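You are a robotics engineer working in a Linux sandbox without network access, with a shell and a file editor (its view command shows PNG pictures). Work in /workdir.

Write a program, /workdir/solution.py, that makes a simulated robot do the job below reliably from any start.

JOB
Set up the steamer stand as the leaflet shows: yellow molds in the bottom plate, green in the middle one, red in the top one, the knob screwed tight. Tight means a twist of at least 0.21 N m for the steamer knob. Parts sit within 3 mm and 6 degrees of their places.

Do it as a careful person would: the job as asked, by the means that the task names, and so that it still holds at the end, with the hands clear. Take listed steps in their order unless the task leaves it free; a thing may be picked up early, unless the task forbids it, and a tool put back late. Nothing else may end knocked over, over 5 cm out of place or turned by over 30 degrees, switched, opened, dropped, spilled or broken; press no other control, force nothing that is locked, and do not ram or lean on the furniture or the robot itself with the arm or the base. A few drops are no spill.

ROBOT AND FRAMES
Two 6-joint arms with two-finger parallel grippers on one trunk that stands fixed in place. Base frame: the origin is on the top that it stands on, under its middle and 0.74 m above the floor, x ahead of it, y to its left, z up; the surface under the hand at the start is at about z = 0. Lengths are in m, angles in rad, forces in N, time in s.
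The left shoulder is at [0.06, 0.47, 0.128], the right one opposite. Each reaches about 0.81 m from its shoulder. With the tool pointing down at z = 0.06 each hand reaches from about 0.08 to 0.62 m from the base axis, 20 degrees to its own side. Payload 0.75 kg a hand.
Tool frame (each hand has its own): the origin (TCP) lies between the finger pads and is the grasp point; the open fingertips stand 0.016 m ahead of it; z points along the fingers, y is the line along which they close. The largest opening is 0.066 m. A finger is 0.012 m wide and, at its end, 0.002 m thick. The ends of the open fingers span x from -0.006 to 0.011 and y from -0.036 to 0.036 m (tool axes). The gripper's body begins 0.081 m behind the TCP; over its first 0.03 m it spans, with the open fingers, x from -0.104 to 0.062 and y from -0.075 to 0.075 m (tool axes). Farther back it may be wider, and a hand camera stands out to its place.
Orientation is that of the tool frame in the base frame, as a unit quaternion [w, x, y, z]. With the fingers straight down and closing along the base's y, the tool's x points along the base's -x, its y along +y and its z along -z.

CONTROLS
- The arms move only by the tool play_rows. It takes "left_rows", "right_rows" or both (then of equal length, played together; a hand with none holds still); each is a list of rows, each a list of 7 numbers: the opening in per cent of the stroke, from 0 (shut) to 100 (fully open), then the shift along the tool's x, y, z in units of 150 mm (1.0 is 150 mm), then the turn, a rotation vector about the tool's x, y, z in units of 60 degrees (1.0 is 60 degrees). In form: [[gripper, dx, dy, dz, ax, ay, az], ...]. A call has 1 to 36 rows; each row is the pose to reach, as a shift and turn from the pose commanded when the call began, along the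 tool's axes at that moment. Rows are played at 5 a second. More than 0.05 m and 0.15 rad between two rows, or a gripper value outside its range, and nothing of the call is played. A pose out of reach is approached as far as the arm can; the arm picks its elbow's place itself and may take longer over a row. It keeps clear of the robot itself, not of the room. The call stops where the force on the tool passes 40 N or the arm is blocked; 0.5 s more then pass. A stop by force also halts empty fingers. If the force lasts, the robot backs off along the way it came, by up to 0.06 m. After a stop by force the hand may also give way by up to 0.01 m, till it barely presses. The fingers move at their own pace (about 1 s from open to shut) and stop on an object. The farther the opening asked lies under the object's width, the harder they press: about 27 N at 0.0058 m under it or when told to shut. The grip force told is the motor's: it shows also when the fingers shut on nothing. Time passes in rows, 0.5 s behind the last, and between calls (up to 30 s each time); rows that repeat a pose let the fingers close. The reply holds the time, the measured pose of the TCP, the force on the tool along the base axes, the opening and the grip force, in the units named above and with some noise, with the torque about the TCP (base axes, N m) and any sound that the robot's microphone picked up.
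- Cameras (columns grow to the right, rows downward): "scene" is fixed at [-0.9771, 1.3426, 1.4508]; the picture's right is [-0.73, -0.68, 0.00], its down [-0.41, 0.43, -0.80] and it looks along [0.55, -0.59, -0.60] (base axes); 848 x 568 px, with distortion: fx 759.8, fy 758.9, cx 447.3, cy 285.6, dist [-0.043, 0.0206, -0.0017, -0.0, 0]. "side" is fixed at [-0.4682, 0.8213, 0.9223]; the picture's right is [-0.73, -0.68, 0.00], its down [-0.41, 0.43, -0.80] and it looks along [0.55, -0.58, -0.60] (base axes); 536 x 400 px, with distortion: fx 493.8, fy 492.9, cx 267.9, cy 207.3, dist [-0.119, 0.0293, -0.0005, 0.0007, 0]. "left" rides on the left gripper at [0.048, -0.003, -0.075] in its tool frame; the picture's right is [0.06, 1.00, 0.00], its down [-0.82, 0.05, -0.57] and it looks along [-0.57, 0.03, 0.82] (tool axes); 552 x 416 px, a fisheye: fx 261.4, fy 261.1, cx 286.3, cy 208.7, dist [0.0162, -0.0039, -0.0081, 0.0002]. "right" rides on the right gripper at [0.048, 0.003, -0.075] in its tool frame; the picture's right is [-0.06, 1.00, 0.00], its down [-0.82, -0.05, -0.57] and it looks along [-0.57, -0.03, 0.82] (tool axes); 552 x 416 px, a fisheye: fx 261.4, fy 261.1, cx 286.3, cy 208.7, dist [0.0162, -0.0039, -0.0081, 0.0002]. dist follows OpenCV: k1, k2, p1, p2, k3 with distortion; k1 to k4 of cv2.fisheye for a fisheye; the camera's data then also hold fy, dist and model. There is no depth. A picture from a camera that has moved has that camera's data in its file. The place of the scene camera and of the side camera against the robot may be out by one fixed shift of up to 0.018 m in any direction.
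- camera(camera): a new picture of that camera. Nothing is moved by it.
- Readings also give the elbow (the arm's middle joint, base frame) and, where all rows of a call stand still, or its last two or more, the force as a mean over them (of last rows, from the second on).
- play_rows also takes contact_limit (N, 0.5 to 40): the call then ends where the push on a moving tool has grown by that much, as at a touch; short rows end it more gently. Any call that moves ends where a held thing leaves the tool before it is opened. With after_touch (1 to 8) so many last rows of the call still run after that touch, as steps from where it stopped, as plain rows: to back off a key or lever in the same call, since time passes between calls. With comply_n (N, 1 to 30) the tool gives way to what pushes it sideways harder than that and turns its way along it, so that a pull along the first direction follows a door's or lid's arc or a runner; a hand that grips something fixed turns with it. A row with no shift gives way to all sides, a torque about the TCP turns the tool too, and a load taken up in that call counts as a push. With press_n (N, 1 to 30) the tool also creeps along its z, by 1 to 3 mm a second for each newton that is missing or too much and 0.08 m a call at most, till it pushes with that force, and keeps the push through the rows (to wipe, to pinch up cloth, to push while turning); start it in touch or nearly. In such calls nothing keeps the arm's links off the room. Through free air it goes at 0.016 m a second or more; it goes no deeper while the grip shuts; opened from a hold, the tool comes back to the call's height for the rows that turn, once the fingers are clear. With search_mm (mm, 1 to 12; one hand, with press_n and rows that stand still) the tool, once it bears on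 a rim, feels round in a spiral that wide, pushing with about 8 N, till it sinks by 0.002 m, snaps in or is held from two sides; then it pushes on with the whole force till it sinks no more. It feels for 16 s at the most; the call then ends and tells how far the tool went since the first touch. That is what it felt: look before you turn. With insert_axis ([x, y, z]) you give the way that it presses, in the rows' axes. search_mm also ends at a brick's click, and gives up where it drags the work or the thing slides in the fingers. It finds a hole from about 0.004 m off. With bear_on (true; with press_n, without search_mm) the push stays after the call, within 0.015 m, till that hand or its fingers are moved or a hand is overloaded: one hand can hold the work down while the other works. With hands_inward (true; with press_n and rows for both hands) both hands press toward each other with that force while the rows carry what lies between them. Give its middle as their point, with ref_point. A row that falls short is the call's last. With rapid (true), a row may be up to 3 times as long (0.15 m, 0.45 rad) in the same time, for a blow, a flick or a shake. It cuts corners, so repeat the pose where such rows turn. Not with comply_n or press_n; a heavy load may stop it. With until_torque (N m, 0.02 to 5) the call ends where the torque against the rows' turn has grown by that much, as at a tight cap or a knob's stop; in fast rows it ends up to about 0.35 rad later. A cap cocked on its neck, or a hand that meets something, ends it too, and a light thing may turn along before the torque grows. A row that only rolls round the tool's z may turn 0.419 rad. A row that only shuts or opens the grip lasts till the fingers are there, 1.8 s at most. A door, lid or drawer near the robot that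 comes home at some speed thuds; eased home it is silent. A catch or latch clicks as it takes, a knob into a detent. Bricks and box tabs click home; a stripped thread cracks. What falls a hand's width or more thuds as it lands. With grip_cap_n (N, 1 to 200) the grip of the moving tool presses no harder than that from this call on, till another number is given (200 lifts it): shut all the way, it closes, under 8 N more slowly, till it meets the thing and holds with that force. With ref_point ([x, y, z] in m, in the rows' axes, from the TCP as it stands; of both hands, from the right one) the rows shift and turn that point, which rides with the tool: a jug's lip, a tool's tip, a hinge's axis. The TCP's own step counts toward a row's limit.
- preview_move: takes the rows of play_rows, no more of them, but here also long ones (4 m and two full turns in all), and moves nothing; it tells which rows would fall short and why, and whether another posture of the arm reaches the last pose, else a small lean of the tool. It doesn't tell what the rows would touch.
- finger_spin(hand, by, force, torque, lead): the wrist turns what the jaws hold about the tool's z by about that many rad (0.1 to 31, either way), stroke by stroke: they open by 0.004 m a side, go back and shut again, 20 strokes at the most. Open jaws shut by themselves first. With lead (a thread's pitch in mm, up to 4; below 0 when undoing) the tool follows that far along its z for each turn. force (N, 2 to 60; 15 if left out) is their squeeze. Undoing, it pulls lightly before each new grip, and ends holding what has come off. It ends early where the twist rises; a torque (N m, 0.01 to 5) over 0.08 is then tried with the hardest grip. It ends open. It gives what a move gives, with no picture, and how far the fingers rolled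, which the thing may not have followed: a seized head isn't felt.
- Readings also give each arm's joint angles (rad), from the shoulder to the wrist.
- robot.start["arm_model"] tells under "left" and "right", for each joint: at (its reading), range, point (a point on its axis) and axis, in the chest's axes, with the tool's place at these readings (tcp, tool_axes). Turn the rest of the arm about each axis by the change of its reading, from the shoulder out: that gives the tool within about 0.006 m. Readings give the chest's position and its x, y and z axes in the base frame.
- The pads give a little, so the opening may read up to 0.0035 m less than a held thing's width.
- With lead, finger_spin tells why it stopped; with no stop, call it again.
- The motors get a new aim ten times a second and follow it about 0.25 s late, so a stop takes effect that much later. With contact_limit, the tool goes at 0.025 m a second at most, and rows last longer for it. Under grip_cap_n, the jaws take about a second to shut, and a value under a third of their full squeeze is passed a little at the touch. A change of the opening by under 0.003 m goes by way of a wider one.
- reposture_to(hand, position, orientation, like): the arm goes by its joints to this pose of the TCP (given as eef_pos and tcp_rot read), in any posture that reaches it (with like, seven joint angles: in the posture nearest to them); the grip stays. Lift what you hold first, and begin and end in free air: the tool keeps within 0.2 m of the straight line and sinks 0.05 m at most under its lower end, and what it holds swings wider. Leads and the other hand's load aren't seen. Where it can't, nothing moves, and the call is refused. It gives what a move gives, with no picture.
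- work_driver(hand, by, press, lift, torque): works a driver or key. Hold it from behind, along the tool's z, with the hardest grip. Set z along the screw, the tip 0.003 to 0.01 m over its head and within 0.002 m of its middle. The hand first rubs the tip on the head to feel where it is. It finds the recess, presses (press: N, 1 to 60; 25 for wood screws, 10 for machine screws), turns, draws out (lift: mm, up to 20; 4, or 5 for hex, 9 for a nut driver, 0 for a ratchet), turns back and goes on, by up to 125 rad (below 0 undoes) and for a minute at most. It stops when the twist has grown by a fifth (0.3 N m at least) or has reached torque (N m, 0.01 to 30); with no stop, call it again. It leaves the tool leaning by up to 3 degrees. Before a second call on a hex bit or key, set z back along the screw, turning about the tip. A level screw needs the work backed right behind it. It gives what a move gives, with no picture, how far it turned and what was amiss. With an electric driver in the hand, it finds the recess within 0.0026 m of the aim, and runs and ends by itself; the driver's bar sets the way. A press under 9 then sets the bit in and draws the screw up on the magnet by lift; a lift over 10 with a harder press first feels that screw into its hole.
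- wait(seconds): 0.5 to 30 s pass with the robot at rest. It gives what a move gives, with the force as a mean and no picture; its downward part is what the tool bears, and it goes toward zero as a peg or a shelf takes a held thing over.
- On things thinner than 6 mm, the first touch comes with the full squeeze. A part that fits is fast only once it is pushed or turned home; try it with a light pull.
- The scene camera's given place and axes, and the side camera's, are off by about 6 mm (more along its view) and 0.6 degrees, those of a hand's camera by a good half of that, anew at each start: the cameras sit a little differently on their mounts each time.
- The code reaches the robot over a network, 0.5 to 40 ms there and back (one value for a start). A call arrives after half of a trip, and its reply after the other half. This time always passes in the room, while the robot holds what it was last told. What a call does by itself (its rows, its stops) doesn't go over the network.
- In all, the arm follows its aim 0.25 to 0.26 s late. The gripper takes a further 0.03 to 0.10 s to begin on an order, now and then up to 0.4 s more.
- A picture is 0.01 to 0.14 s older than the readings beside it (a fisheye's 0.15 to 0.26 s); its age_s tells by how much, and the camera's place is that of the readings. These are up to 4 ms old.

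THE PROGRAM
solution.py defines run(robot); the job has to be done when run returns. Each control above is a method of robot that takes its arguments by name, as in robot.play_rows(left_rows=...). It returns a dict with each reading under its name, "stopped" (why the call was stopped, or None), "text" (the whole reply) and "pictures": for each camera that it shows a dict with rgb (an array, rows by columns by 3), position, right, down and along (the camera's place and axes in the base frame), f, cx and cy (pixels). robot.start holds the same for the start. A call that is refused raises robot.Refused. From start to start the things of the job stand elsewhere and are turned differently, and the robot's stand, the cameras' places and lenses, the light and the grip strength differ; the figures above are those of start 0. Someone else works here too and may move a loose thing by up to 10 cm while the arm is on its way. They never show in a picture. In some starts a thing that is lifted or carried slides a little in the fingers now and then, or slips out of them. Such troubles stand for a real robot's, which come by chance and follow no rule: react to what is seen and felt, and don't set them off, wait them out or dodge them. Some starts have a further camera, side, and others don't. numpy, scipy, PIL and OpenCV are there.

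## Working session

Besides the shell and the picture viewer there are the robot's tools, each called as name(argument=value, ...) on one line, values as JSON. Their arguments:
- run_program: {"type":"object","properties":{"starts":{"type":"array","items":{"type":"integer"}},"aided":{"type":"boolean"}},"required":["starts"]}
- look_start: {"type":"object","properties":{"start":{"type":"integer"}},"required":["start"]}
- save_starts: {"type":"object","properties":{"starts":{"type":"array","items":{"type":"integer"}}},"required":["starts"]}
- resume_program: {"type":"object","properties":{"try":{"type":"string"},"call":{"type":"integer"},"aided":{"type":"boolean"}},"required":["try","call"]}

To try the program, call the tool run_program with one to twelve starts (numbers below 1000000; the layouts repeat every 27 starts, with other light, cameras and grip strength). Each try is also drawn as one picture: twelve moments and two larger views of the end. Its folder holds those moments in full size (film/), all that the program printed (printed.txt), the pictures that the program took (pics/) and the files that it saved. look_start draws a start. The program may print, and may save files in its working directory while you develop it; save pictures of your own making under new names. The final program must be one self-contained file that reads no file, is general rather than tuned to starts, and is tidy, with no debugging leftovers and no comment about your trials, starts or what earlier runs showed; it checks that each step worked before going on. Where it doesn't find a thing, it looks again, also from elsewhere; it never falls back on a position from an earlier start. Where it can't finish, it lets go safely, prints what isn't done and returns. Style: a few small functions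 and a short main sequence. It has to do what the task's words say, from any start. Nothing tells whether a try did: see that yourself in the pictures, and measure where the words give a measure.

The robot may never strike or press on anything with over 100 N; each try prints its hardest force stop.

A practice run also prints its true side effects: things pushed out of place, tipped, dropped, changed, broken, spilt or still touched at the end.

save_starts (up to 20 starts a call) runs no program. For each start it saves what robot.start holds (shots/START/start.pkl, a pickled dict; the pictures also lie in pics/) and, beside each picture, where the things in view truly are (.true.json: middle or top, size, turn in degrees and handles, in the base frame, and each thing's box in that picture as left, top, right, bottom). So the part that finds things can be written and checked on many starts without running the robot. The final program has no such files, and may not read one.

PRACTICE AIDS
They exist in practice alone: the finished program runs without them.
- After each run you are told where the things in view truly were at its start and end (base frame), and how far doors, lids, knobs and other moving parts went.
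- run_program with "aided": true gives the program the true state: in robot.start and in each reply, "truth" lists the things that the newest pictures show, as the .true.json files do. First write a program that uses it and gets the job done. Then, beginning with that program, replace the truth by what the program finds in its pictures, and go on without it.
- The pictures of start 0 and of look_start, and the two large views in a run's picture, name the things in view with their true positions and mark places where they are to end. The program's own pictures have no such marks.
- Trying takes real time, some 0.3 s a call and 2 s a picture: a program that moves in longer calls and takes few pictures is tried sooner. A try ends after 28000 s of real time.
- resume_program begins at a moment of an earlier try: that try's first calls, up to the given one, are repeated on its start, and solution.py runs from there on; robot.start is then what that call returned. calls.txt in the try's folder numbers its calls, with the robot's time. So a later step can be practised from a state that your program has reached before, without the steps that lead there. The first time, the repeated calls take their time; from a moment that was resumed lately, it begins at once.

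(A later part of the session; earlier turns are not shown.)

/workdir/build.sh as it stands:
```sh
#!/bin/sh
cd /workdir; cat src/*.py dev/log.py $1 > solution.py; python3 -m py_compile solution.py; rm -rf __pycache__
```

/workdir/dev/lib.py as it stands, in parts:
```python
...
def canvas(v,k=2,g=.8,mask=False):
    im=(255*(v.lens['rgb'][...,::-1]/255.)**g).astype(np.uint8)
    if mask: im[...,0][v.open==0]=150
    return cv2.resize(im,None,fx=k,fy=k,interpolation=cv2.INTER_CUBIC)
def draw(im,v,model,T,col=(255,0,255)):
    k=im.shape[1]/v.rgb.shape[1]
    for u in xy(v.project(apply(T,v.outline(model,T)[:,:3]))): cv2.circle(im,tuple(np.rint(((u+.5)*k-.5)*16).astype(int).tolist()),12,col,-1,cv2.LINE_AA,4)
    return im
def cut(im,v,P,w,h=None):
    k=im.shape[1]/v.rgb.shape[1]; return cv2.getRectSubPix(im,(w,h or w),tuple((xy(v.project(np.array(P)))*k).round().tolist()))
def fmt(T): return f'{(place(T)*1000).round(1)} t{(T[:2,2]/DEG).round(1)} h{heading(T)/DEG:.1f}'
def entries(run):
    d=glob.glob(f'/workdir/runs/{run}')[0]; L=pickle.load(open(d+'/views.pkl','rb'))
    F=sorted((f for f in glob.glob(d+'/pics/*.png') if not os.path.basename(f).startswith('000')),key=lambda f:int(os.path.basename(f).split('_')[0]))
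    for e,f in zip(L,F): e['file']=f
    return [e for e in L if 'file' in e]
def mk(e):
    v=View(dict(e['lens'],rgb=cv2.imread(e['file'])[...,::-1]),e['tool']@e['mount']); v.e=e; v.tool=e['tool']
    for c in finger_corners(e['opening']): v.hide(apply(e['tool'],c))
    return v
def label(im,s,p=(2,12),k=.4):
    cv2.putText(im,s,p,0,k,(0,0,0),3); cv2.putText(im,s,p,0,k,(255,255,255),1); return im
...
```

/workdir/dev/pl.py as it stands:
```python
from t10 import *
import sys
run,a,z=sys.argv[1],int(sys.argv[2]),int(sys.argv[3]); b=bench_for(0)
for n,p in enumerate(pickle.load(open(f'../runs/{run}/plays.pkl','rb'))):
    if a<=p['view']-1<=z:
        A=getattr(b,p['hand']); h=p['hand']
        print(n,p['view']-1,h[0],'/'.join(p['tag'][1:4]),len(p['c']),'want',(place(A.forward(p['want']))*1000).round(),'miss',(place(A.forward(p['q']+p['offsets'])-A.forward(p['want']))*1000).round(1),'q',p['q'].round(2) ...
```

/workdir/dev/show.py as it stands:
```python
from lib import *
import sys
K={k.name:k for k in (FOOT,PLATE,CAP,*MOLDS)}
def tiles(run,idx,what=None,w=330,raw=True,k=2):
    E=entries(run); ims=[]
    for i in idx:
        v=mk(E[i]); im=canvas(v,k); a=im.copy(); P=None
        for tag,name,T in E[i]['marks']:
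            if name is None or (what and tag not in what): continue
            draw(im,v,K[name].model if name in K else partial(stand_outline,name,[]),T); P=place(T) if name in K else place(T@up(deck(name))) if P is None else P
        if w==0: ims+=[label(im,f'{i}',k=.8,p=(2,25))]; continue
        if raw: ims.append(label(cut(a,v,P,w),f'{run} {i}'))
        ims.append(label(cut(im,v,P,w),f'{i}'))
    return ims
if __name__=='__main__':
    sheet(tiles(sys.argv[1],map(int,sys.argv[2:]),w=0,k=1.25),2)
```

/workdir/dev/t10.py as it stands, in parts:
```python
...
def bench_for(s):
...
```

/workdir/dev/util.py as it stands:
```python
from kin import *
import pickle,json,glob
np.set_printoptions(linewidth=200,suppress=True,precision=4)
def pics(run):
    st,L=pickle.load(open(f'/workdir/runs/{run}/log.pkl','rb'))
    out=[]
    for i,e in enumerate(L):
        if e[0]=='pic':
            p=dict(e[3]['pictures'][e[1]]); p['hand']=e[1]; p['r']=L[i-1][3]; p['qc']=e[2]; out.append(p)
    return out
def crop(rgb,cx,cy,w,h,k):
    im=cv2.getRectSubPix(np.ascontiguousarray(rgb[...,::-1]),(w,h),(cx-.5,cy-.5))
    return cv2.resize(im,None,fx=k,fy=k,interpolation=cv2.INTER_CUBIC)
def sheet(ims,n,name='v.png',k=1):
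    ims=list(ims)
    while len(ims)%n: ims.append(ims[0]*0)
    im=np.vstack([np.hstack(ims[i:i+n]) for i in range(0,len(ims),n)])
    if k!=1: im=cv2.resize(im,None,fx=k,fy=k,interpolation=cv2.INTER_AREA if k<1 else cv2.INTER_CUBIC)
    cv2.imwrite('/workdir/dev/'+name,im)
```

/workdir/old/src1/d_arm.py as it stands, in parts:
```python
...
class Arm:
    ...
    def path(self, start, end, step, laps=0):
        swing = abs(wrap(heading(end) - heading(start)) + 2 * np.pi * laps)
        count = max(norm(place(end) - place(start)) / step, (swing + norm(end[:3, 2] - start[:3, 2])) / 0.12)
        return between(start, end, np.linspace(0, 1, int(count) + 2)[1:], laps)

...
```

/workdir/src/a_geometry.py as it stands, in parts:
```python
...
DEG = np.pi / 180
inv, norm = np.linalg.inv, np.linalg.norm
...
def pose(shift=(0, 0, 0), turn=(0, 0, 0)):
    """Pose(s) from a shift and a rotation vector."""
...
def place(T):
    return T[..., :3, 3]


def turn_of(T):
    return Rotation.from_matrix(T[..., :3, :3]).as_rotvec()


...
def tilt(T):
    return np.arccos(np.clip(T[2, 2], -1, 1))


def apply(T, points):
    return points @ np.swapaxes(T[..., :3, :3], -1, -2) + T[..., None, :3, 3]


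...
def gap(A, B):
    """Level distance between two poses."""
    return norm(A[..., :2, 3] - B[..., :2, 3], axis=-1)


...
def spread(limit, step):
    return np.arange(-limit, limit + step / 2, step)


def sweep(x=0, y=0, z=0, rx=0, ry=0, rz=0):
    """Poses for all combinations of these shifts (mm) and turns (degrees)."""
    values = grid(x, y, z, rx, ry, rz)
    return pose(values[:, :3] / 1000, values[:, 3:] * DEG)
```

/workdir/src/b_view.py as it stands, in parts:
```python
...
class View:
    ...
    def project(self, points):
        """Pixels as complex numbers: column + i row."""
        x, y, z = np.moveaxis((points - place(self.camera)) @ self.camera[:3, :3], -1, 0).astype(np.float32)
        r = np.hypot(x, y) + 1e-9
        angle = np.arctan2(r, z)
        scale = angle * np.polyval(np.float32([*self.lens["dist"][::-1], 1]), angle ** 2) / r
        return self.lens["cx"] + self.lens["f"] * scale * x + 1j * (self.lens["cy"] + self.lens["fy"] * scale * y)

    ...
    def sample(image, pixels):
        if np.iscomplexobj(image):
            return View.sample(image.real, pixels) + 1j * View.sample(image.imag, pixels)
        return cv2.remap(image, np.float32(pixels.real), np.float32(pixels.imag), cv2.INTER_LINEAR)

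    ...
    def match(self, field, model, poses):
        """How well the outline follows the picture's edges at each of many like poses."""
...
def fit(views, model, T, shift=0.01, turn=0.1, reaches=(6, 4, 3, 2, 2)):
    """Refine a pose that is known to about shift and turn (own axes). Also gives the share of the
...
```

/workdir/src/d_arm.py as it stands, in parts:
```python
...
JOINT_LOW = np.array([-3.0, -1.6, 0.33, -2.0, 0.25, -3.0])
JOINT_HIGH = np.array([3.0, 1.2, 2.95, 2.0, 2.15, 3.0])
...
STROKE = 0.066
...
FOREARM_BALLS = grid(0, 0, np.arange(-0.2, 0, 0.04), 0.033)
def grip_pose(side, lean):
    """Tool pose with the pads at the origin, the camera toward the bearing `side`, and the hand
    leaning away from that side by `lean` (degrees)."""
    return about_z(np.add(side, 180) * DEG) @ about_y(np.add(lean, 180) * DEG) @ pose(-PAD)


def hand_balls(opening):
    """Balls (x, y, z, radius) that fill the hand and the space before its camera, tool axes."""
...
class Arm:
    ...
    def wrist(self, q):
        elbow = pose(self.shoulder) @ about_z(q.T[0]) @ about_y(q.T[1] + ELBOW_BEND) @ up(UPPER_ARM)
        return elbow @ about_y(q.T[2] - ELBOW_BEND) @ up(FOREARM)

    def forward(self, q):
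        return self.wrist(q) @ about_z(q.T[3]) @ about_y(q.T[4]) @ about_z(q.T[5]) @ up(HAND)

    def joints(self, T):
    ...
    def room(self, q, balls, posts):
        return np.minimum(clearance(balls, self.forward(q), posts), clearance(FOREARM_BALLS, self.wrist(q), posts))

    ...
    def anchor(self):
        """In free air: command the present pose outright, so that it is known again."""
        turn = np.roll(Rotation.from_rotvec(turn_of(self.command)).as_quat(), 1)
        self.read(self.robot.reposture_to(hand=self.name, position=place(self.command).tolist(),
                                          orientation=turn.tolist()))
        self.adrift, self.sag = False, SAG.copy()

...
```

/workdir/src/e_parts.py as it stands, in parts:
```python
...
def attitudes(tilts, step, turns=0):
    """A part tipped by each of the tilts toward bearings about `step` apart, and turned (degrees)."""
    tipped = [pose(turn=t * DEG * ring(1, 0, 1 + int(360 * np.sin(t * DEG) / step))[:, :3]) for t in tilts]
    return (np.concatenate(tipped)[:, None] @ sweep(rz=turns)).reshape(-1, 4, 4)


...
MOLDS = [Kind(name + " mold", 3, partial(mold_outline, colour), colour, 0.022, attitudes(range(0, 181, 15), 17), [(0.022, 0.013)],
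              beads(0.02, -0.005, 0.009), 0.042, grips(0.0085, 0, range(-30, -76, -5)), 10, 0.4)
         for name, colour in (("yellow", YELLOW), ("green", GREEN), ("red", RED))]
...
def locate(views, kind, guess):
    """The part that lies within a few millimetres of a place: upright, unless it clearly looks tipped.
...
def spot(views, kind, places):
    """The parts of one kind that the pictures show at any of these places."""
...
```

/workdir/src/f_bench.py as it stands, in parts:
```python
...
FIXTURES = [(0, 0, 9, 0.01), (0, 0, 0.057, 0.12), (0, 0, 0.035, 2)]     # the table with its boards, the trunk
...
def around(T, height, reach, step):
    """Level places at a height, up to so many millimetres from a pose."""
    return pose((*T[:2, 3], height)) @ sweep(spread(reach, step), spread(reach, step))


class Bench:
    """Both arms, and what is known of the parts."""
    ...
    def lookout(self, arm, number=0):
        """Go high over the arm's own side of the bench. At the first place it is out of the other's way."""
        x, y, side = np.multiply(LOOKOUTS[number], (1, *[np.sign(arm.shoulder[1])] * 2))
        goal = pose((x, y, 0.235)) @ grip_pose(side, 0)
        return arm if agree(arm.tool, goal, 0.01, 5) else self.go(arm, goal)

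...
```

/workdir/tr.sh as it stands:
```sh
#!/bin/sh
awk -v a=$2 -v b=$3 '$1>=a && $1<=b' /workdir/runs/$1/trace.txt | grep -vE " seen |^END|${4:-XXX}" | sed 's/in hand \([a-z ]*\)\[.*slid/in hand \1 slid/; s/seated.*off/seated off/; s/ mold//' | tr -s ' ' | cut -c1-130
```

```bash
cd /workdir/dev; python3 pl.py 022_start0 85 87 | head -8;  python3 pl.py 022_start37 148 150 | head -6; cd ..; ./tr.sh 022_start37 17 70 "peck|plan"; ./tr.sh 022_start8 112 142 "peck|plan"; ./tr.sh 022_start24 42 50
```

```text
241 85 l follow/travel/go 21 want [217. 466. 115.] miss [ 1.1 -0.1  0.1] q [-0.32 -0.44  2.42  0.23  1.41  0.61] F [3.6, -2.0, 0.9] 0.0661  
242 86 l follow/travel/go 15 want [213. 472.  82.] miss [-13.1  -2.3   7.7] q [ 0.06 -0.35  2.45 -0.05  1.39  1.43] F [1.0, -0.9, 3.1] 0.0661  SHORT
243 87 l follow/travel/go 11 want [214. 471.  74.] miss [-13.9  -0.9  15.7] q [ 0.06 -0.35  2.45 -0.05  1.39  1.43] F [1.0, -0.9, 3.1] 0.0661  SHORT
244 87 l follow/travel/go 17 want [364. 300. 245.] miss [-163.7  170.1 -155.6] q [ 0.06 -0.35  2.45 -0.05  1.39  1.43] F [1.0, -0.9, 3.1] 0.0661  SHORT
245 87 l follow/travel/go 17 want [364. 300. 245.] miss [-163.7  170.1 -155.6] q [ 0.06 -0.35  2.45 -0.05  1.39  1.43] F [1.0, -0.9, 3.1] 0.0661  SHORT
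246 87 l follow/travel/go 17 want [364. 300. 245.] miss [-163.7  170.1 -155.6] q [ 0.06 -0.35  2.45 -0.05  1.39  1.43] F [1.0, -0.9, 3.1] 0.0661  SHORT
247 87 l follow/travel/go 17 want [364. 300. 245.] miss [-163.7  170.1 -155.6] q [ 0.06 -0.35  2.45 -0.05  1.39  1.43] F [1.0, -0.9, 3.1] 0.0661  SHORT
248 87 l follow/travel/go 17 want [364. 300. 245.] miss [-163.7  170.1 -155.6] q [ 0.06 -0.35  2.45 -0.05  1.39  1.43] F [1.0, -0.9, 3.1] 0.0661  SHORT
426 148 l follow/travel/go 29 want [224. 445. 115.] miss [ 2.5 -0.3  0.3] q [ 0.1  -0.39  2.39 -0.19  1.45 -0.57] F [3.3, 0.2, 1.2] 0.066  
427 149 l follow/travel/go 14 want [219. 440.  82.] miss [-16.    7.5   3.7] q [-0.36 -0.35  2.47  0.18  1.4  -1.48] F [2.9, -0.5, 2.2] 0.0658  SHORT
428 150 l follow/travel/go 10 want [218. 440.  74.] miss [-14.8   7.5  12.3] q [-0.36 -0.35  2.47  0.18  1.4  -1.48] F [2.9, -0.5, 2.2] 0.0658  SHORT
429 150 l follow/travel/go 16 want [364. 300. 245.] miss [-160.9  147.7 -158.9] q [-0.36 -0.35  2.47  0.18  1.4  -1.48] F [2.9, -0.5, 2.2] 0.0658  SHORT
430 150 l follow/travel/go 16 want [364. 300. 245.] miss [-160.9  147.7 -158.9] q [-0.36 -0.35  2.47  0.18  1.4  -1.48] F [2.9, -0.5, 2.2] 0.0658  SHORT
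431 150 l follow/travel/go 16 want [364. 300. 245.] miss [-160.9  147.7 -158.9] q [-0.36 -0.35  2.47  0.18  1.4  -1.48] F [2.9, -0.5, 2.2] 0.0658  SHORT
17 offsets [ 0.6 0.3 -0. -1.9 -2.1 -2.2 -1.8 0. 0.1 2.1 1.1 1.6] [ 0.3556 -0.0055] [7, 7] [0.46 1.35 2.36]
21 foot to [270.6 54.5 0. ] t[0. 0.] h-0.0
23 again foot [356.9 -5.3 -2.4] t[-0.5 0.2] h-0.8 0.57
24 stand 0 [273.8 51.7 1.2] t[-0.2 0.1] h-111.9 [] 0.5
26 again plate [307.9 217. 11.2] t[ 0.8 -8.4] h26.0 0.93
27 in hand plate slid [-0. -0.5 -0.9] t[0.1 0. ] h-0.0 [0.86, 0.84] 0.0172
28 in hand plate slid [ 0.3 0.1 -0. ] t[0.1 0.1] h-0.0 [0.72, 0.73] 0.0172
29 in hand plate slid [-0. -0. -0.] t[-0.1 -0.1] h-0.0 [0.77, 0.77] 0.0172
29 stand 0 [274.7 49.5 1.2] t[ 0.1 -0.1] h-111.9 [] 0.61
29 down True [-0.9 0.3 0.1] [-1.0, -0.8, 2.2]
30 stand 1 [273.3 50.5 -2.8] t[ 0. -0.] h-112.5 [] 0.6
30 line 0.6395
31 stand 1 [274.2 52.6 -1.9] t[-0.1 -0. ] h-113.8 [] 0.7
31 shares [0. 0. 0.]
33 again yellow [ 271.6 -142.4 23.1] t[-1.1 0.5] h-0.2 0.65
35 again yellow [ 272.1 -142.9 22.1] t[ 1. -0.] h-0.6 0.74
36 in hand yellow slid [ 0.6 0.6 -0.6] t[-0.2 0.1] h-0.0 [0.6, 0.44] 0.0417
37 in hand yellow slid [0.7 0.1 0.1] t[-0.4 0. ] h-0.0 [0.61, 0.52] 0.0417
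37 stand 1 [272.5 51.6 -4.3] t[-0.1 -0.2] h-113.6 [] 0.76
37 down True [ 0.1 -0.1 3.7]
39 seated off [-2.1 0.7 -5.6] t[ -1.6 -11.6] h-126.2 0.42
39 TROUBLE the yellow does not sit in its hole
44 stand 1 [275.7 52.1 -2.5] t[-0.1 0.1] h-113.9 [] 0.65
44 shares [0. 0. 0.94]
46 again yellow [250.9 83.8 26.5] t[0. 0.] h0.0 0.39
47 in hand yellow slid [-1.9 -4.2 3.6] t[1.9 2.2] h0.1 [0.19, 0.66] 0.0428
48 in hand yellow slid [-0. 0.1 0.1] t[-0. 0.] h0.0 [0.73, 0.73] 0.0428
48 stand 1 [273. 50.2 -2.3] t[-0.1 -0.1] h-118.8 [] 0.77
48 down True [ 0.5 -0.5 5.1]
50 seated off [-1.2 -0.2 -5.9] t[ -8.1 -11.9] h-121.0 0.44
50 TROUBLE the yellow does not sit in its hole
55 stand 1 [275.4 51.9 -1.7] t[-0.3 0.1] h-117.1 [] 0.66
55 shares [0. 0. 0.84]
57 again yellow [253.5 84.3 27.5] t[ 0.9 -0.4] h0.5 0.47
58 in hand yellow slid [-1.1 -3.4 2.8] t[2.7 2.5] h-0.1 [0.6, 0.74] 0.0427
59 in hand yellow slid [0. 0.1 0.1] t[-0. -0.] h-0.0 [0.78, 0.78] 0.0427
59 stand 1 [273.4 50.2 -2.6] t[-0.1 -0.2] h-122.3 [] 0.73
59 down True [ 0.1 -1.5 0.7]
61 seated off [-1.4 0.9 -0. ] t[ 0.1 -0.1] h-117.7 0.67
63 again yellow [ 441.4 -229.4 22.6] t[-0.2 -1. ] h-0.4 0.64
65 again yellow [ 441.7 -228.7 22.7] t[-1.6 1.2] h-0.0 0.74
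66 in hand yellow slid [-1.2 0.2 -1. ] t[ 1.1 -0.6] h0.0 [0.49, 0.6] 0.0427
67 in hand yellow slid [-1.3 1. 0.3] t[-0.1 0.1] h-0.0 [0.58, 0.58] 0.0417
67 stand 1 [274.3 49.6 -3.1] t[-0. 0.1] h-122.7 [2] 0.88
67 down True [-0.1 -0.3 4.1]
69 seated off [-0.2 1.2 -5.4] t[ 0. -0.1] h2.7 0.32
69 TROUBLE the yellow does not sit in its hole
112 stand 3 [288.2 47.9 -3.3] t[ 0.1 -0. ] h-109.4 [2, 1, 0] 0.47
112 shares [0.88 0.99 0.95]
113 stand 3 [289. 47.1 -1.2] t[-0. 0.] h-109.8 [2, 1, 0] 0.5
113 line -2.6001
114 stand 3 [286.3 47.7 0.4] t[-0. -0.] h-110.2 [2, 1, 0] 0.48
115 stand 3 [289.3 48.3 -0.9] t[-0.1 0. ] h-112.7 [2, 1, 0] 0.55
115 line 0.2608
116 stand 3 [288.6 48.5 -2.2] t[ 0.1 -0.1] h-112.9 [2, 1, 0] 0.5
116 on rod knob [283.2 56.8 189.9] t[ 2.1 -4. ] h20.0 0.0
118 again knob [ 358.8 -389.1 39. ] t[ 0. -0.9] h32.5 0.5
118 TROUBLE the fingers missed the knob
123 stand 3 [288.4 48.4 -2.7] t[ 0.1 -0.1] h-113.0 [2, 1, 0] 0.54
123 on rod knob [280.2 56. 187.6] t[ 0. -0.] h-0.0 0.0
125 again knob [ 405.6 -365.4 35.4] t[ 1.5 -2.8] h-4.9 0.72
126 in hand knob slid [-0.4 1.2 0.2] t[-1.5 2.3] h0.1 [0.59, 0.8] 0.0311
127 in hand knob slid [-0.2 0.3 0.3] t[0. 0.] h0.0 [0.68, 0.68] 0.0311
128 in hand knob slid [ 0. -0. -0.] t[0. 0.] h0.0 [0.69, 0.68] 0.0311
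128 stand 3 [288.3 47.1 -2.7] t[ 0. -0.] h-113.0 [2, 1, 0] 0.49
129 in hand knob slid [ 0. 0. -0.1] t[0. 0.] h-0.0 [0.69, 0.69] 0.0311
130 in hand knob slid [-0.1 0.1 0.1] t[0. 0.] h0.0 [0.65, 0.63] 0.0311
130 stand 3 [288.2 47. -2.7] t[ 0.1 -0.1] h-113.0 [2, 1, 0] 0.48
131 stand 3 [290. 47.2 -0.8] t[-0.1 0. ] h-112.9 [2, 1, 0] 0.51
132 again knob [287.2 46.1 201.3] t[-1. 3.7] h-21.9 0.6682
132 swing None [0.47, -0.39, 0.11] [1.7, -5.6, 9.5]
133 again knob [286.9 46.1 200. ] t[-0.3 2.7] h-26.2 0.2349
133 TROUBLE the knob is not on the rod
138 stand 3 [289.1 49.2 -2. ] t[0. 0.] h-113.6 [2, 1, 0] 0.47
138 on rod knob [288.6 47.5 198.1] t[-0.5 1.1] h-9.9 0.6552
139 stand 3 [290.1 48.7 -0.9] t[-0. 0.1] h-113.8 [2, 1, 0] 0.54
140 again knob [287.1 47.3 200.1] t[-1.4 3.9] h36.6 0.6697
140 swing None [-0.02, -0.2, 0.17] [-4.2, 7.3, 8.4]
141 again knob [287.2 46.9 198.8] t[-1.1 3. ] h31.2 0.3381
141 TROUBLE the knob is not on the rod
42 in hand yellow slid [-0.4 -0.1 -0.1] t[ 0. -0.1] h-0.0 [0.59, 0.62] 0.0418
42 stand 1 [233.3 55.6 -0.7] t[ 0.1 -0. ] h-107.8 [2] 0.72
42 down True [ 0.8 -0.4 3.7]
44 seated off [ 1.3 -1.6 0.8] t[0.1 0.3] h-12.5 0.64
44 plan yellow 1 0.82 0.91
46 again yellow [ 223.6 -131.2 11.7] t[-49.5 13.6] h-10.9 0.6
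46 plan yellow 0 -0.46 0.84
47 again yellow [ 223.1 -131.2 9.9] t[-49.9 12.6] h-5.4 0.62
47 plan yellow 0 -0.46 0.84
48 again yellow [ 223.3 -131.2 12.2] t[-49.4 13.2] h-10.5 0.58
48 plan yellow 6 -0.12 0.88
50 again yellow [ 221.2 -131. 20.4] t[-47.8 11.9] h-8.2 0.56
50 TROUBLE there is no sure way to grip the yellow
```

```bash
cd /workdir/dev; python3 - <<'E'
from t10 import *
b=bench_for(0)
for d in sorted(glob.glob('../runs/01[458]*')+glob.glob('../runs/02[12]*')):
    if not os.path.exists(d+'/plays.pkl'): continue
    P=pickle.load(open(d+'/plays.pkl','rb')); last=None
    for n,p in enumerate(P):
        t=p['reply']['text']
        if 'short' in t and t!=last: print(d[8:],n,p['hand'],p['c'][-1].round(2),p['q'].round(2),t[:t.index('t: ') if 't: ' in t else 400][:420].replace('\n',' '))
        last=t
    Q=np.array([p['q'] for p in P if 'short' not in p['reply']['text']]); i=Q[:,2].argmax()
    if Q[i,2]>2.35: print('   max elbow',Q[i].round(2))
E
python3 - <<'E'
import pickle
s=pickle.load(open('/workdir/shots/0/start.pkl','rb')); print(s['arm_model']['left']['range'])
E
cd /workdir/dev; python3 - <<'E'
from show import *
sheet(tiles('022_start37',[39,50,69],w=230,k=1.5)+tiles('022_start8',[118,132,133],w=230,k=1.5)+tiles('022_start8',[117,125],w=0,k=1.25),6) if 0 else 0
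a=tiles('022_start37',[39,50,69],w=230,k=1.5)+tiles('022_start8',[118,132,133],w=230,k=1.5)
for r,i,j in (('022_start37',38,39),('022_start37',68,69),('022_start8',117,118)):
    E=entries(r); v=mk(E[i]); _,n,T=E[j]['marks'][0]; im=canvas(v,1.5); a.append(label(cut(im,v,place(T),230),f'{i}')); a.append(cut(draw(im,v,K[n].model,T),v,place(T),230))
sheet(a,6)
E
```

```text
   max elbow [-0.52 -0.03  2.41 -0.69  1.06  2.23]
   max elbow [ 0.36 -0.14  2.4   0.56  1.   -2.  ]
   max elbow [ 0.27  0.01  2.39  0.9   0.76 -2.12]
   max elbow [-1.45 -0.09  2.47  0.73  0.99 -2.23]
   max elbow [-0.58 -0.12  2.51 -0.59  1.09  2.47]
   max elbow [ 0.08 -0.1   2.65  1.26  1.05 -2.47]
   max elbow [-0.85 -0.38  2.38  0.26  0.93  2.07]
   max elbow [-0.84 -0.14  2.52  0.57  1.24 -2.55]
   max elbow [ 0.6  -0.1   2.53 -0.47  1.28  2.62]
   max elbow [ 0.33 -0.15  2.53 -0.4   1.2   2.68]
   max elbow [-1.35 -0.47  2.45  0.33  0.9   2.2 ]
   max elbow [ 0.42 -0.3   2.56  0.64  0.72 -1.54]
   max elbow [ 0.8  -0.29  2.66  1.24  0.5  -1.85]
   max elbow [-0.52 -0.44  2.41  0.28  1.43  0.77]
   max elbow [-0.44 -0.48  2.45  0.32  1.15  1.46]
   max elbow [ 1.34 -0.24  2.67 -0.72  0.65 -1.39]
   max elbow [-0.51 -0.03  2.4  -0.69  1.07  2.23]
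   max elbow [ 0.62 -0.1   2.46  0.78  0.63 -1.54]
   max elbow [ 1.04 -0.01  2.42  0.82  0.47 -1.45]
   max elbow [ 0.94 -0.04  2.62 -1.7   0.57  2.34]
   max elbow [ 0.74 -0.16  2.42 -0.66  0.61  1.32]
   max elbow [-1.07 -0.48  2.45  0.31  1.02  1.94]
022_start0 242 left [ 0.56 -0.24  2.49 -0.41  1.38  2.5 ] [ 0.06 -0.35  2.45 -0.05  1.39  1.43] 
   max elbow [-0.32 -0.44  2.42  0.23  1.41  0.61]
   max elbow [ 0.03 -0.06  2.48  0.92  0.74 -1.88]
   max elbow [ 0.9   0.02  2.37 -0.96  0.68  1.78]
   max elbow [ 0.45 -0.27  2.44  0.44  0.82 -1.32]
   max elbow [ 1.07 -0.11  2.47 -0.69  0.87  1.97]
   max elbow [ 0.39 -0.11  2.52 -0.49  1.23  2.62]
022_start37 427 left [-0.82 -0.32  2.56  0.54  1.35 -2.36] [-0.36 -0.35  2.47  0.18  1.4  -1.48] 
   max elbow [ 0.1  -0.39  2.39 -0.19  1.45 -0.57]
   max elbow [ 0.55 -0.26  2.54  0.71  0.55 -1.16]
[[-3.05433, 3.05433], [-1.81514, 1.22173], [0.0, 0.0], [0.03491, 3.10669], [-3.05433, 3.05433], [-1.8326, 2.19911], [-3.05433, 3.05433]]
```

View /workdir/dev/v.png

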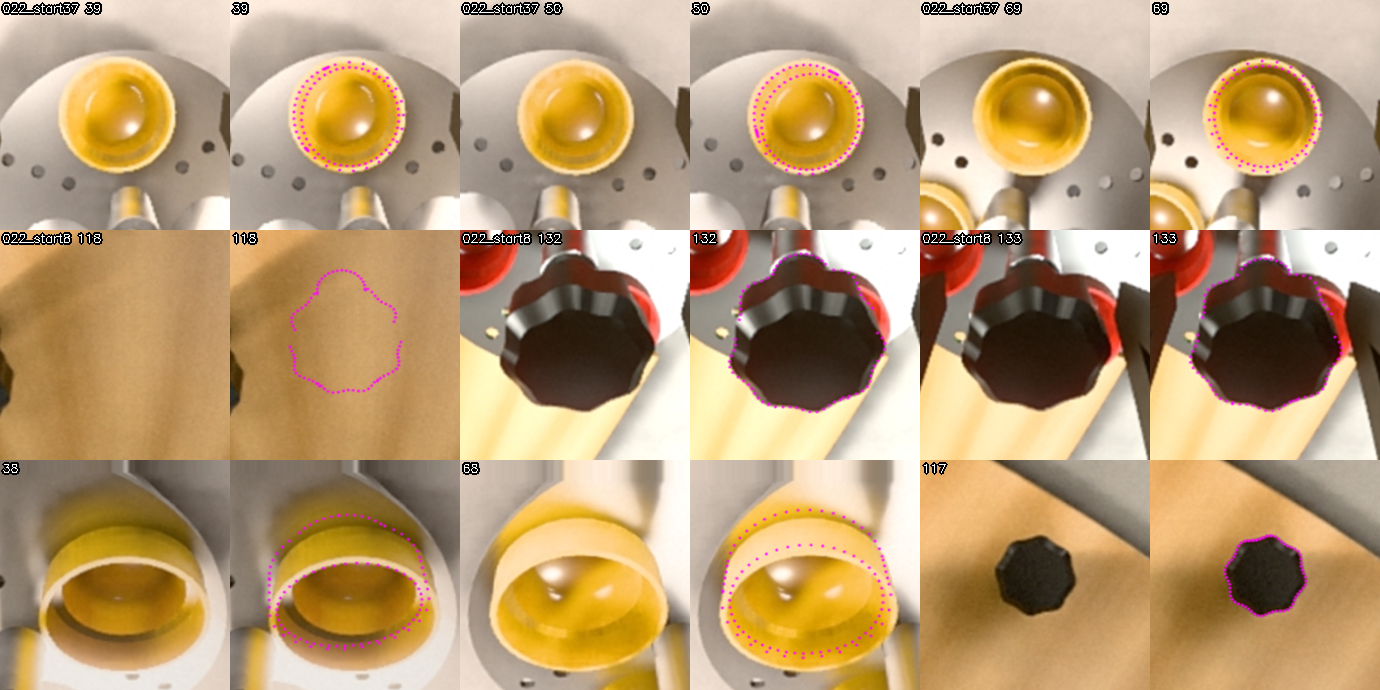

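```bash
cd /workdir/dev; python3 - <<'E'
from t10 import *
b=bench_for(0)
for r,n in (('022_start0',242),('022_start37',427)):
    P=pickle.load(open(f'../runs/{r}/plays.pkl','rb')); print(P[n]['reply']['text'][-700:], P[n]['reply'].keys() if n==242 else '')
# nearest approaches of tool to shoulder
R=[]
for d in sorted(glob.glob('../runs/01[458]*')+glob.glob('../runs/02[12]*')):
    if not os.path.exists(d+'/plays.pkl'): continue
    P=pickle.load(open(d+'/plays.pkl','rb')); last=None
    for p in P:
        A=getattr(b,p['hand']); t=p['reply']['text']
        if t==last: continue
        last=t; sh='short' in t
        for q in ([p['q']] if sh else p['c']):
            T=A.forward(q); R.append((norm(place(T)-A.shoulder),gap(T,pose(A.shoulder)),T[2,3],*apply(inv(T),A.shoulder[None])[0],sh,*q[1:]))
R=np.array(R); R=R[np.argsort(R[:,1])]; print(R[:40:2].round(3)); print(R[R[:,6]>0].round(3))
E
```

```text
oint angles: [-0.063, -0.347, 0.0, 2.452, 0.047, 1.393, -1.433]
left_elbow: [0.0139, 0.467, 0.43]
left hand out of reach, approached as far as the arm can: row 8 (row 8: the arm would meet the robot's body; short by 0.003 m and 0.122 rad)
right_eef_pos: [0.2151, -0.3246, 0.2406]
right_tcp_rot: [0.005, 0.032, 0.999, -0.008]
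right_force: [1.7, 2.3, -0.1]
right_moment: [0.06, -0.02, 0.02]
right_opening: 0.0657
right_grip_force: 0.1
right_joint angles: [0.77, -0.48, 0.0, 1.99, -0.017, 1.637, 0.833]
right_elbow: [-0.0021, -0.53, 0.422]
left joints allow a turn about the tool's z of: [0.0, -1.92]
chest position: [0.0, -0.0001, 0.1279]
chest axes: [[1.0, 0.0, 0.0], [0.0, 1.0, 0.0], [0.0, 0.0, 1.0]] dict_keys(['stopped', 'text', 't', 'left_eef_pos', 'left_tcp_rot', 'left_force', 'left_moment', 'left_opening', 'left_grip_force', 'left_joint angles', 'left_elbow', 'left hand out of reach, approached as far as the arm can', 'right_eef_pos', 'right_tcp_rot', 'right_force', 'right_moment', 'right_opening', 'right_grip_force', 'right_joint angles', 'right_elbow', "left joints allow a turn about the tool's z of", 'chest position', 'chest axes'])
nt angles: [0.361, -0.353, 0.0, 2.473, -0.176, 1.4, 1.475]
left_elbow: [0.0151, 0.487, 0.4299]
left hand out of reach, approached as far as the arm can: row 8 (row 8: the arm would meet the robot's body; short by 0.002 m and 0.105 rad)
right_eef_pos: [0.2147, -0.3178, 0.2453]
right_tcp_rot: [0.019, -0.024, 0.999, -0.008]
right_force: [0.3, 0.1, 0.2]
right_moment: [-0.07, 0.04, 0.03]
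right_opening: 0.0656
right_grip_force: 0.0
right_joint angles: [0.812, -0.478, 0.0, 1.972, -0.038, 1.634, 0.761]
right_elbow: [0.001, -0.5318, 0.4221]
left joints allow a turn about the tool's z of: [1.396, 0.0]
chest position: [-0.0, 0.0001, 0.128]
chest axes: [[1.0, 0.0, 0.0], [0.0, 1.0, 0.0], [0.0, 0.0, 1.0]] 
[[ 0.145  0.14   0.09   0.054  0.134  0.009  1.    -0.352  2.474  0.178  1.4   -1.476]
 [ 0.147  0.143  0.161  0.047 -0.115  0.08   0.    -0.421  2.28  -0.179  1.702  1.578]
 [ 0.148  0.144  0.162  0.043 -0.118  0.078  0.    -0.415  2.283 -0.222  1.71   1.706]
 [ 0.149  0.145  0.163  0.039 -0.123  0.075  0.    -0.409  2.287 -0.263  1.718  1.833]
 [ 0.151  0.147  0.165  0.033 -0.128  0.073  0.    -0.403  2.29  -0.305  1.726  1.959]
 [ 0.154  0.149  0.166  0.027 -0.134  0.069  0.    -0.397  2.294 -0.346  1.734  2.083]
 [ 0.157  0.151  0.168  0.02  -0.141  0.066  0.    -0.391  2.297 -0.386  1.742  2.205]
 [ 0.152  0.151  0.117  0.004 -0.148  0.035  0.    -0.383  2.387 -0.154  1.486  1.803]
 [ 0.152  0.152  0.118 -0.005 -0.149  0.034  0.    -0.378  2.389 -0.197  1.493  1.941]
 [ 0.154  0.153  0.119 -0.016 -0.149  0.032  0.    -0.372  2.391 -0.239  1.499  2.077]
 [ 0.159  0.154  0.088  0.021 -0.157  0.012  0.    -0.313  2.434 -0.111  1.37   1.604]
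 [ 0.16   0.154  0.17   0.011 -0.147  0.062  0.    -0.385  2.3   -0.426  1.749  2.326]
 [ 0.155  0.155  0.12  -0.026 -0.15   0.03   0.    -0.366  2.392 -0.281  1.506  2.213]
 [ 0.159  0.156  0.094  0.039 -0.154  0.015  0.    -0.345  2.426 -0.003  1.37   1.325]
 [ 0.157  0.156  0.141 -0.015 -0.151  0.038  0.    -0.335  2.37  -0.432  1.643  2.433]
 [ 0.161  0.156  0.168  0.088 -0.11   0.079  0.    -0.466  2.255  0.124  1.643  0.658]
 [ 0.173  0.156  0.055 -0.159 -0.06   0.029  0.     0.     2.359 -0.131  1.414  2.975]
 [ 0.173  0.156  0.055 -0.159 -0.06   0.029  0.     0.     2.359 -0.131  1.414  2.975]
 [ 0.173  0.157  0.055 -0.159 -0.06   0.028  0.    -0.001  2.359 -0.129  1.413  2.976]
 [ 0.173  0.157  0.055 -0.16  -0.06   0.028  0.    -0.001  2.36  -0.129  1.412  2.975]]
[[ 0.145  0.14   0.09   0.054  0.134  0.009  1.    -0.352  2.474  0.178  1.4   -1.476]
 [ 0.148  0.143  0.091  0.031 -0.144  0.014  1.    -0.349  2.452 -0.047  1.392  1.433]]
```

```bash
cd /workdir/dev; cat > exp10.py <<'E'
def run(robot):
    import re
    b=Bench(robot); a=b.left; a.anchor(); b.right.anchor(); b.lookout(b.right); b.lookout(a); rng=np.random.default_rng(0); out=[]
    for n in range(260):
        target=a.shoulder[:2] if n%3 else np.zeros(2)
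        z=rng.uniform(.03,.25) if n%2 else rng.uniform(.03,.1); ang=rng.uniform(-1.6,.3) if n%3 else rng.uniform(.3,1.4)
        d=np.array([np.cos(ang),np.sin(ang)]); G=grip_pose(rng.uniform(0,360),rng.uniform(-50,20))
        T=pose(np.c_[target+np.outer(np.linspace(.27,.03,25),d),np.full(25,z)])@G
        q=a.joints(T); q0=a.joints(a.command)
        T=np.concatenate([a.forward(np.linspace(q0,q[0],12)[1:-1]),T]); st=inv(a.command)@T; op=rng.choice([55,100])
        try: r=robot.preview_move(left_rows=np.c_[np.full(len(st),op),place(st)/.15,turn_of(st)/(60*DEG)].tolist())
        except robot.Refused as e: out.append((T,op,'REFUSED '+str(e))); continue
        out.append((T,op,r['text']))
    pickle.dump(out,open('guard.pkl','wb'))
E
cd ..; ./build.sh dev/exp10.py
```

```text
(no output)
```

run_program(starts=[0], aided=true)

```text
start 0: the program ran to its end; ended at 12 s after 264 calls; force stops 0; side effects: none; picture: runs/023_start0/film.png
truly, at the start (base frame, m): steamer foot middle [0.223, 0.068, 0.091], turned 30.0 degrees; steamer plate middle [0.217, 0.468, 0.033], turned -179.0 degrees; batter mold middle [0.245, -0.101, 0.024], turned -95.0 degrees; batter mold middle [0.302, -0.241, 0.024], turned -95.0 degrees; batter mold middle [0.378, -0.18, 0.024], turned -95.0 degrees; steamer plate middle [0.201, 0.259, 0.033], turned 29.0 degrees; batter mold middle [0.239, -0.167, 0.024], turned -95.0 degrees; batter mold middle [0.315, -0.107, 0.024], turned -95.0 degrees; batter mold middle [0.372, -0.247, 0.024], turned -95.0 degrees; steamer plate middle [0.399, 0.347, 0.033], turned -32.0 degrees; batter mold middle [0.233, -0.234, 0.024], turned -95.0 degrees; batter mold middle [0.309, -0.174, 0.024], turned -95.0 degrees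; batter mold middle [0.404, -0.101, 0.024], turned -109.0 degrees; steamer knob middle [0.296, -0.311, 0.028], turned -95.0 degrees; steamer mold board middle [0.305, -0.207, 0.005], turned -95.0 degrees; steamer stand leaflet middle [0.586, -0.038, 0.133], turned -87.0 degrees
truly, at the end (base frame, m): steamer foot middle [0.223, 0.068, 0.091], turned 30.0 degrees; steamer plate middle [0.217, 0.468, 0.033], turned -179.0 degrees; batter mold middle [0.245, -0.101, 0.024], turned -95.0 degrees; batter mold middle [0.302, -0.241, 0.024], turned -95.0 degrees; batter mold middle [0.378, -0.18, 0.024], turned -95.0 degrees; steamer plate middle [0.201, 0.259, 0.033], turned 29.0 degrees; batter mold middle [0.239, -0.167, 0.024], turned -95.0 degrees; batter mold middle [0.315, -0.107, 0.024], turned -95.0 degrees; batter mold middle [0.372, -0.247, 0.024], turned -95.0 degrees; steamer plate middle [0.399, 0.347, 0.033], turned -32.0 degrees; batter mold middle [0.233, -0.234, 0.024], turned -95.0 degrees; batter mold middle [0.309, -0.174, 0.024], turned -95.0 degrees; batter mold middle [0.404, -0.101, 0.024], turned -109.0 degrees; steamer knob middle [0.296, -0.311, 0.028], turned -95.0 degrees; steamer plate board middle [0.333, 0.349, 0.005], turned -92.0 degrees; steamer mold board middle [0.305, -0.207, 0.005], turned -95.0 degrees
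```

```bash
cd /workdir; ./build.sh; cd dev; cat > t26.py <<'E'
from t10 import *
import re
b=bench_for(0); A=b.left
G=pickle.load(open('../runs/023_start0/guard.pkl','rb')); print(G[1][2][:500])
R={0:[],1:[]}
for n,(T,op,t) in enumerate(G):
    m=re.search(r"row (\d+): ([^;]*);",t)
    if not m or 'meet' not in m[2] or int(m[1])<12: continue
    i=int(m[1])-1; B=hand_balls(op/100*STROKE); c=A.shoulder[:2] if n%3 else np.zeros(2)
    P=apply(T[i],B[:,:3]); F=apply(A.wrist(A.joints(T[i])),FOREARM_BALLS[:,:3]); P=np.vstack([P,F]); B=np.vstack([B,FOREARM_BALLS])
    d=norm(P[:,:2]-c,axis=1)-B[:,3]
    if n%3: d=np.where(P[:,2]-B[:,3]<.2,d,9)
    j=d.argmin()
    R[int(n%3>0)].append((A.room(A.joints(T[i:i+1]),hand_balls(op/100*STROKE),np.array(FIXTURES[1:]+[(*A.shoulder[:2],.1,.012),(*A.shoulder[:2],.075,.16)])).min(),d[j]*1000,P[j,2]*1000,*B[j]*1000,*A.joints(T[i])[[1,2,4]]))
for k in R:
    r=np.array(R[k]); r=r[np.argsort(-r[:,0])]; print(k,len(r),np.percentile(r[:,0],(0,10,50,90)).round(1)); print(r[:len(r)//2:3].round(1))
E
python3 t26.py
```

```text
every row is in reach
0 53 [-12.2  -9.8  -4.3  -2.5]
[[  -1.    25.   179.6    0.     0.  -205.    36.     0.5    1.7    1.6]
 [  -1.8   11.7  213.3  -88.    10.  -120.    20.     0.1    1.9    1.1]
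 [  -2.5   -4.8  280.6    0.     0.  -205.    36.     0.4    1.6    1.3]
 [  -2.7    6.1  254.4   14.    20.   -97.    16.     0.3    1.4    1.4]
 [  -3.4   -9.   187.8  -88.    10.  -120.    20.     0.3    1.6    1.2]
 [  -3.5   -3.6  220.     0.     0.   -40.    33.     0.6    1.4    1.8]
 [  -3.6   -3.5  171.6   46.     0.  -100.    16.     0.4    1.6    1.3]
 [  -3.9   27.8  110.8   20.   -53.   -46.    12.     0.4    1.6    1.2]
 [  -4.1    6.9  196.4  -88.   -10.  -120.    20.     0.3    1.8    0.9]]
1 125 [-9.4 -3.5  0.6  3.1]
[[   5.3    1.6  199.3    7.   -34.    13.     3.    -0.8    2.4    2.2]
 [   4.2  116.2  104.9  -14.   -38.2  -46.    12.    -0.1    2.5    1.4]
 [   3.9   41.   206.8    9.    46.   -26.     8.    -1.1    2.5    2. ]
 [   3.5   92.8  213.8  -88.   -10.  -120.    20.    -0.2    2.5    1.4]
 [   3.2  109.3  119.5  -14.   -60.   -97.    16.    -0.     2.6    1.3]
 [   2.5   95.5  117.9  -14.   -53.   -46.    12.    -0.1    2.5    1.4]
 [   2.3   99.3  148.8  -14.   -60.   -97.    16.    -0.2    2.6    1.4]
 [   2.1   97.4  135.4   14.   -60.   -97.    16.    -0.5    2.7    0.8]
 [   2.    80.7  195.    14.   -60.   -97.    16.    -0.6    2.6    1.3]
 [   1.8   94.1  140.9  -14.    60.   -97.    16.    -0.3    2.6    1.1]
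 [   1.7   89.2  118.7  -14.    53.   -46.    12.    -0.1    2.6    1.4]
 [   1.7   73.4  197.    14.   -60.   -97.    16.    -0.6    2.6    1.2]
 [   1.6   85.1   95.3    1.    19.2   13.     3.    -0.4    2.5    1.6]
 [   1.5   90.6  112.    14.   -60.   -97.    16.    -0.2    2.7    1.1]
 [   1.4   83.   183.7   14.    60.   -97.    16.    -0.5    2.6    1.2]
 [   1.3   88.4  145.8   14.    60.   -97.    16.    -0.5    2.7    0.9]
 [   1.2   76.6  233.5    0.     0.  -135.    36.    -0.8    2.6    1.3]
 [   1.1   87.   148.5  -14.    60.   -97.    16.    -0.5    2.7    1. ]
 [   1.    85.6  155.4   14.    60.   -97.    16.    -0.5    2.6    1. ]
 [   0.9   78.6  176.9   14.    60.   -97.    16.    -0.6    2.6    1.1]
 [   0.8   83.6  130.7   46.     0.   -82.    16.    -0.4    2.7    1.1]]
```

```bash
cd /workdir/dev; cat > t26.py <<'E'
from t10 import *
import re
b=bench_for(0); A=b.left
G=pickle.load(open('../runs/023_start0/guard.pkl','rb')); S=[]
for n,(T,op,t) in enumerate(G):
    m=re.search(r"row (\d+): ([^;]*);",t)
    if not m or 'meet' not in m[2] or n%3==0: continue
    q=A.joints(T[int(m[1])-1])
    if (q>JOINT_LOW).all() and (q<JOINT_HIGH).all(): S.append((q,op))
for r in (.09,.1,.11,.12):
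    for top in (.16,.18,.2,.22):
        x=np.array([A.room(q[None],hand_balls(op/100*STROKE),np.array([(*A.shoulder[:2],r,top)])).min() for q,op in S])
        print(r,top,len(x),np.percentile(x,(10,50,90,95,100)).round(1),(x>0).sum())
        if (r,top)==(.11,.2): print(np.array([[*S[i][0],x[i]] for i in np.flatnonzero(x>0)]).round(2))
E
python3 t26.py
```

```text
0.09 0.16 119 [-5.3 -0.9  1.4  2.2  4.8] 35
0.09 0.18 119 [-6.3 -1.4  0.8  1.8  3.3] 29
0.09 0.2 119 [-7.4 -1.6  0.7  1.3  3.1] 25
0.09 0.22 119 [-7.9 -1.8  0.7  1.2  2.7] 24
0.1 0.16 119 [-7.2 -1.7  0.6  1.2  4.8] 15
0.1 0.18 119 [-8.4 -2.1 -0.   0.7  2. ] 12
0.1 0.2 119 [-10.8  -2.5  -0.2   0.5   1.8] 10
0.1 0.22 119 [-11.   -2.6  -0.4   0.1   1.7] 8
0.11 0.16 119 [-9.4 -3.  -0.8 -0.   4.8] 6
0.11 0.18 119 [-11.4  -3.1  -1.1  -0.3   0.8] 3
0.11 0.2 119 [-12.7  -3.4  -1.3  -0.7   0.8] 2
[[-0.32 -0.07  2.46 -0.32  1.41  2.81  0.76]
 [ 0.3  -0.31  2.44 -0.18  1.5   2.83  0.07]]
0.11 0.22 119 [-14.2  -3.7  -1.4  -1.    0.8] 2
0.12 0.16 119 [-12.4  -4.3  -2.1  -1.3   4.8] 3
0.12 0.18 119 [-14.1  -4.9  -2.5  -1.9   0.1] 1
0.12 0.2 119 [-15.3  -5.3  -2.7  -2.1  -0.5] 0
0.12 0.22 119 [-17.1  -5.5  -2.8  -2.3  -0.5] 0
```

```bash
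cd /workdir/dev; python3 - <<'E'
from show import *
import lib
ims=[]; E=entries('022_start15'); c=np.array((.468,-.207,.018)); k=MOLDS[0]._replace(enough=0)
for i in range(43,55):
    v=mk(E[i])
    if not v.sample(v.open,v.project(c[None,None]))[0,0]: continue
    im=canvas(v,2.5); m=((5*v.like[...,2:]-1.75).clip(0,1)*255).astype(np.uint8); m=cv2.resize(m,None,fx=2.5,fy=2.5,interpolation=0)
    p=locate([v],k,pose(c)+0); print(i,'direct',fmt(p.pose),p.support, v.sample(v.rgb,v.project(c[None,None])), v.sample(v.like[...,2],v.project(c[None,None])))
    a=draw(im.copy(),v,k.model,p.pose)
    for p in spot([v],k,around(pose(c),.022,40,4)): print(i,fmt(p.pose),p.support); draw(im,v,k.model,p.pose)
    ims+=[label(cut(im,v,c,220),str(i)),cut(a,v,c,220),cut(m,v,c,220)]
sheet(ims,6)
E
```

```text
43 direct [ 474.  -215.9   23.6] t[-0.  0.] h0.0 0.16760158424194044 [[[214.7524 173.6815  87.2869]]] [[0.4115]]
43 [ 470.3 -217.4   27.4] t[0. 0.] h0.0 0.1710536628961563
47 direct [ 474.8 -214.8   18.1] t[0. 0.] h-0.0 0.20286626723206158 [[[221.3743 184.7876 114.2751]]] [[0.3174]]
50 direct [ 479.5 -199.2   19.5] t[-0.  0.] h-0.0 0.20896093114729852 [[[254.1467 219.3832 113.7809]]] [[0.4281]]
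50 [ 475.  -184.2   29.1] t[-0.  0.] h-0.0 0.1889549046754837
54 direct [ 478.2 -196.4   21.7] t[ 0. -0.] h0.0 0.18141556860090374 [[[253.7233 208.5865 107.5607]]] [[0.4156]]
54 [ 476.9 -194.8   23. ] t[0. 0.] h0.0 0.18006378036361556
```

View /workdir/dev/v.png

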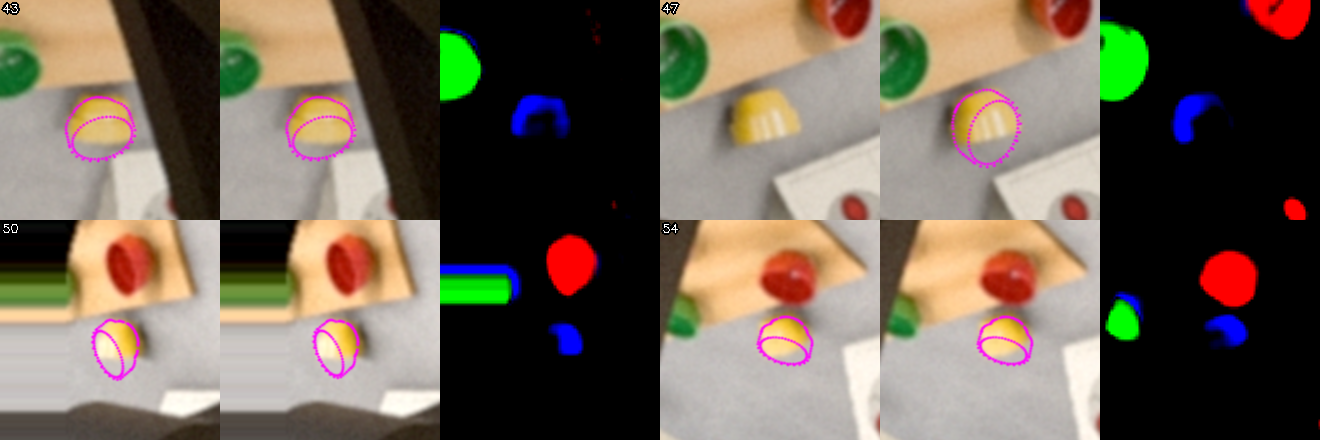

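```bash
cd /workdir/dev; cat > t27.py <<'E'
from show import *
import lib
ims=[]; E=entries('022_start15'); c=np.array((.472,-.211,.020)); kind=MOLDS[0]
for i in (43,47):
    v=mk(E[i]); views=[v]; guess=pose(c); scale=1
    trials = pose(place(guess)) @ sweep(spread(8, 2), spread(8, 2), spread(6, 6 / len(views))) @ kind.attitudes[:, None]
    field=v.field(1.5); scores=np.array([v.match(field, kind.model, poses) for poses in trials])
    for j in np.argsort(-scores.max(1))[:6]:
        T=fit(views, kind.model, trials[j, scores[j].argmax()], 0.005, .2, [4,3,2,3,2,2])[0]
        s=fit([v], kind.model, T, 0.0003, 1e-4, (3, 2))[1]
        print(i,round(scores[j].max(),2),round(tilt(trials[j,0])/DEG),fmt(T),round(tilt(T)/DEG),round(s,2))
        ims.append(cut(draw(canvas(v,4),v,kind.model,T),v,c,220))
sheet(ims,6)
E
python3 t27.py
```

```text
43 0.4 150 [ 464.9 -218.    19.1] t[-31.8   5.2] h-15.4 146 0.37
43 0.39 165 [ 467.7 -218.9   22.2] t[-14.3   0.8] h58.1 166 0.35
43 0.39 120 [ 464.3 -219.7   19.3] t[-49.7  -1.2] h12.0 120 0.34
43 0.39 105 [ 467.1 -219.1   22.3] t[-54.4 -10.8] h17.7 105 0.39
43 0.36 105 [ 471.2 -218.8   18. ] t[-55.6  -2.8] h3.8 103 0.32
43 0.35 105 [ 468.1 -218.1   21.9] t[-51.3 -21.1] h35.7 105 0.31
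47 0.36 105 [ 471.  -216.    14.5] t[-42. -32.] h54.8 113 0.28
47 0.36 105 [ 466.1 -217.8   13.9] t[-53.5  -7.6] h17.1 109 0.31
47 0.36 135 [ 466.2 -218.2   14.2] t[-43.5   5.4] h-10.2 130 0.28
47 0.35 150 [ 471.6 -217.2   13.8] t[-29.4 -20.7] h47.7 141 0.18
47 0.34 150 [ 466.1 -218.8   14.8] t[-42.7   4.7] h-12.7 131 0.3
47 0.33 105 [ 465.1 -218.9   15.6] t[-53.9  -6.2] h7.7 109 0.3
```

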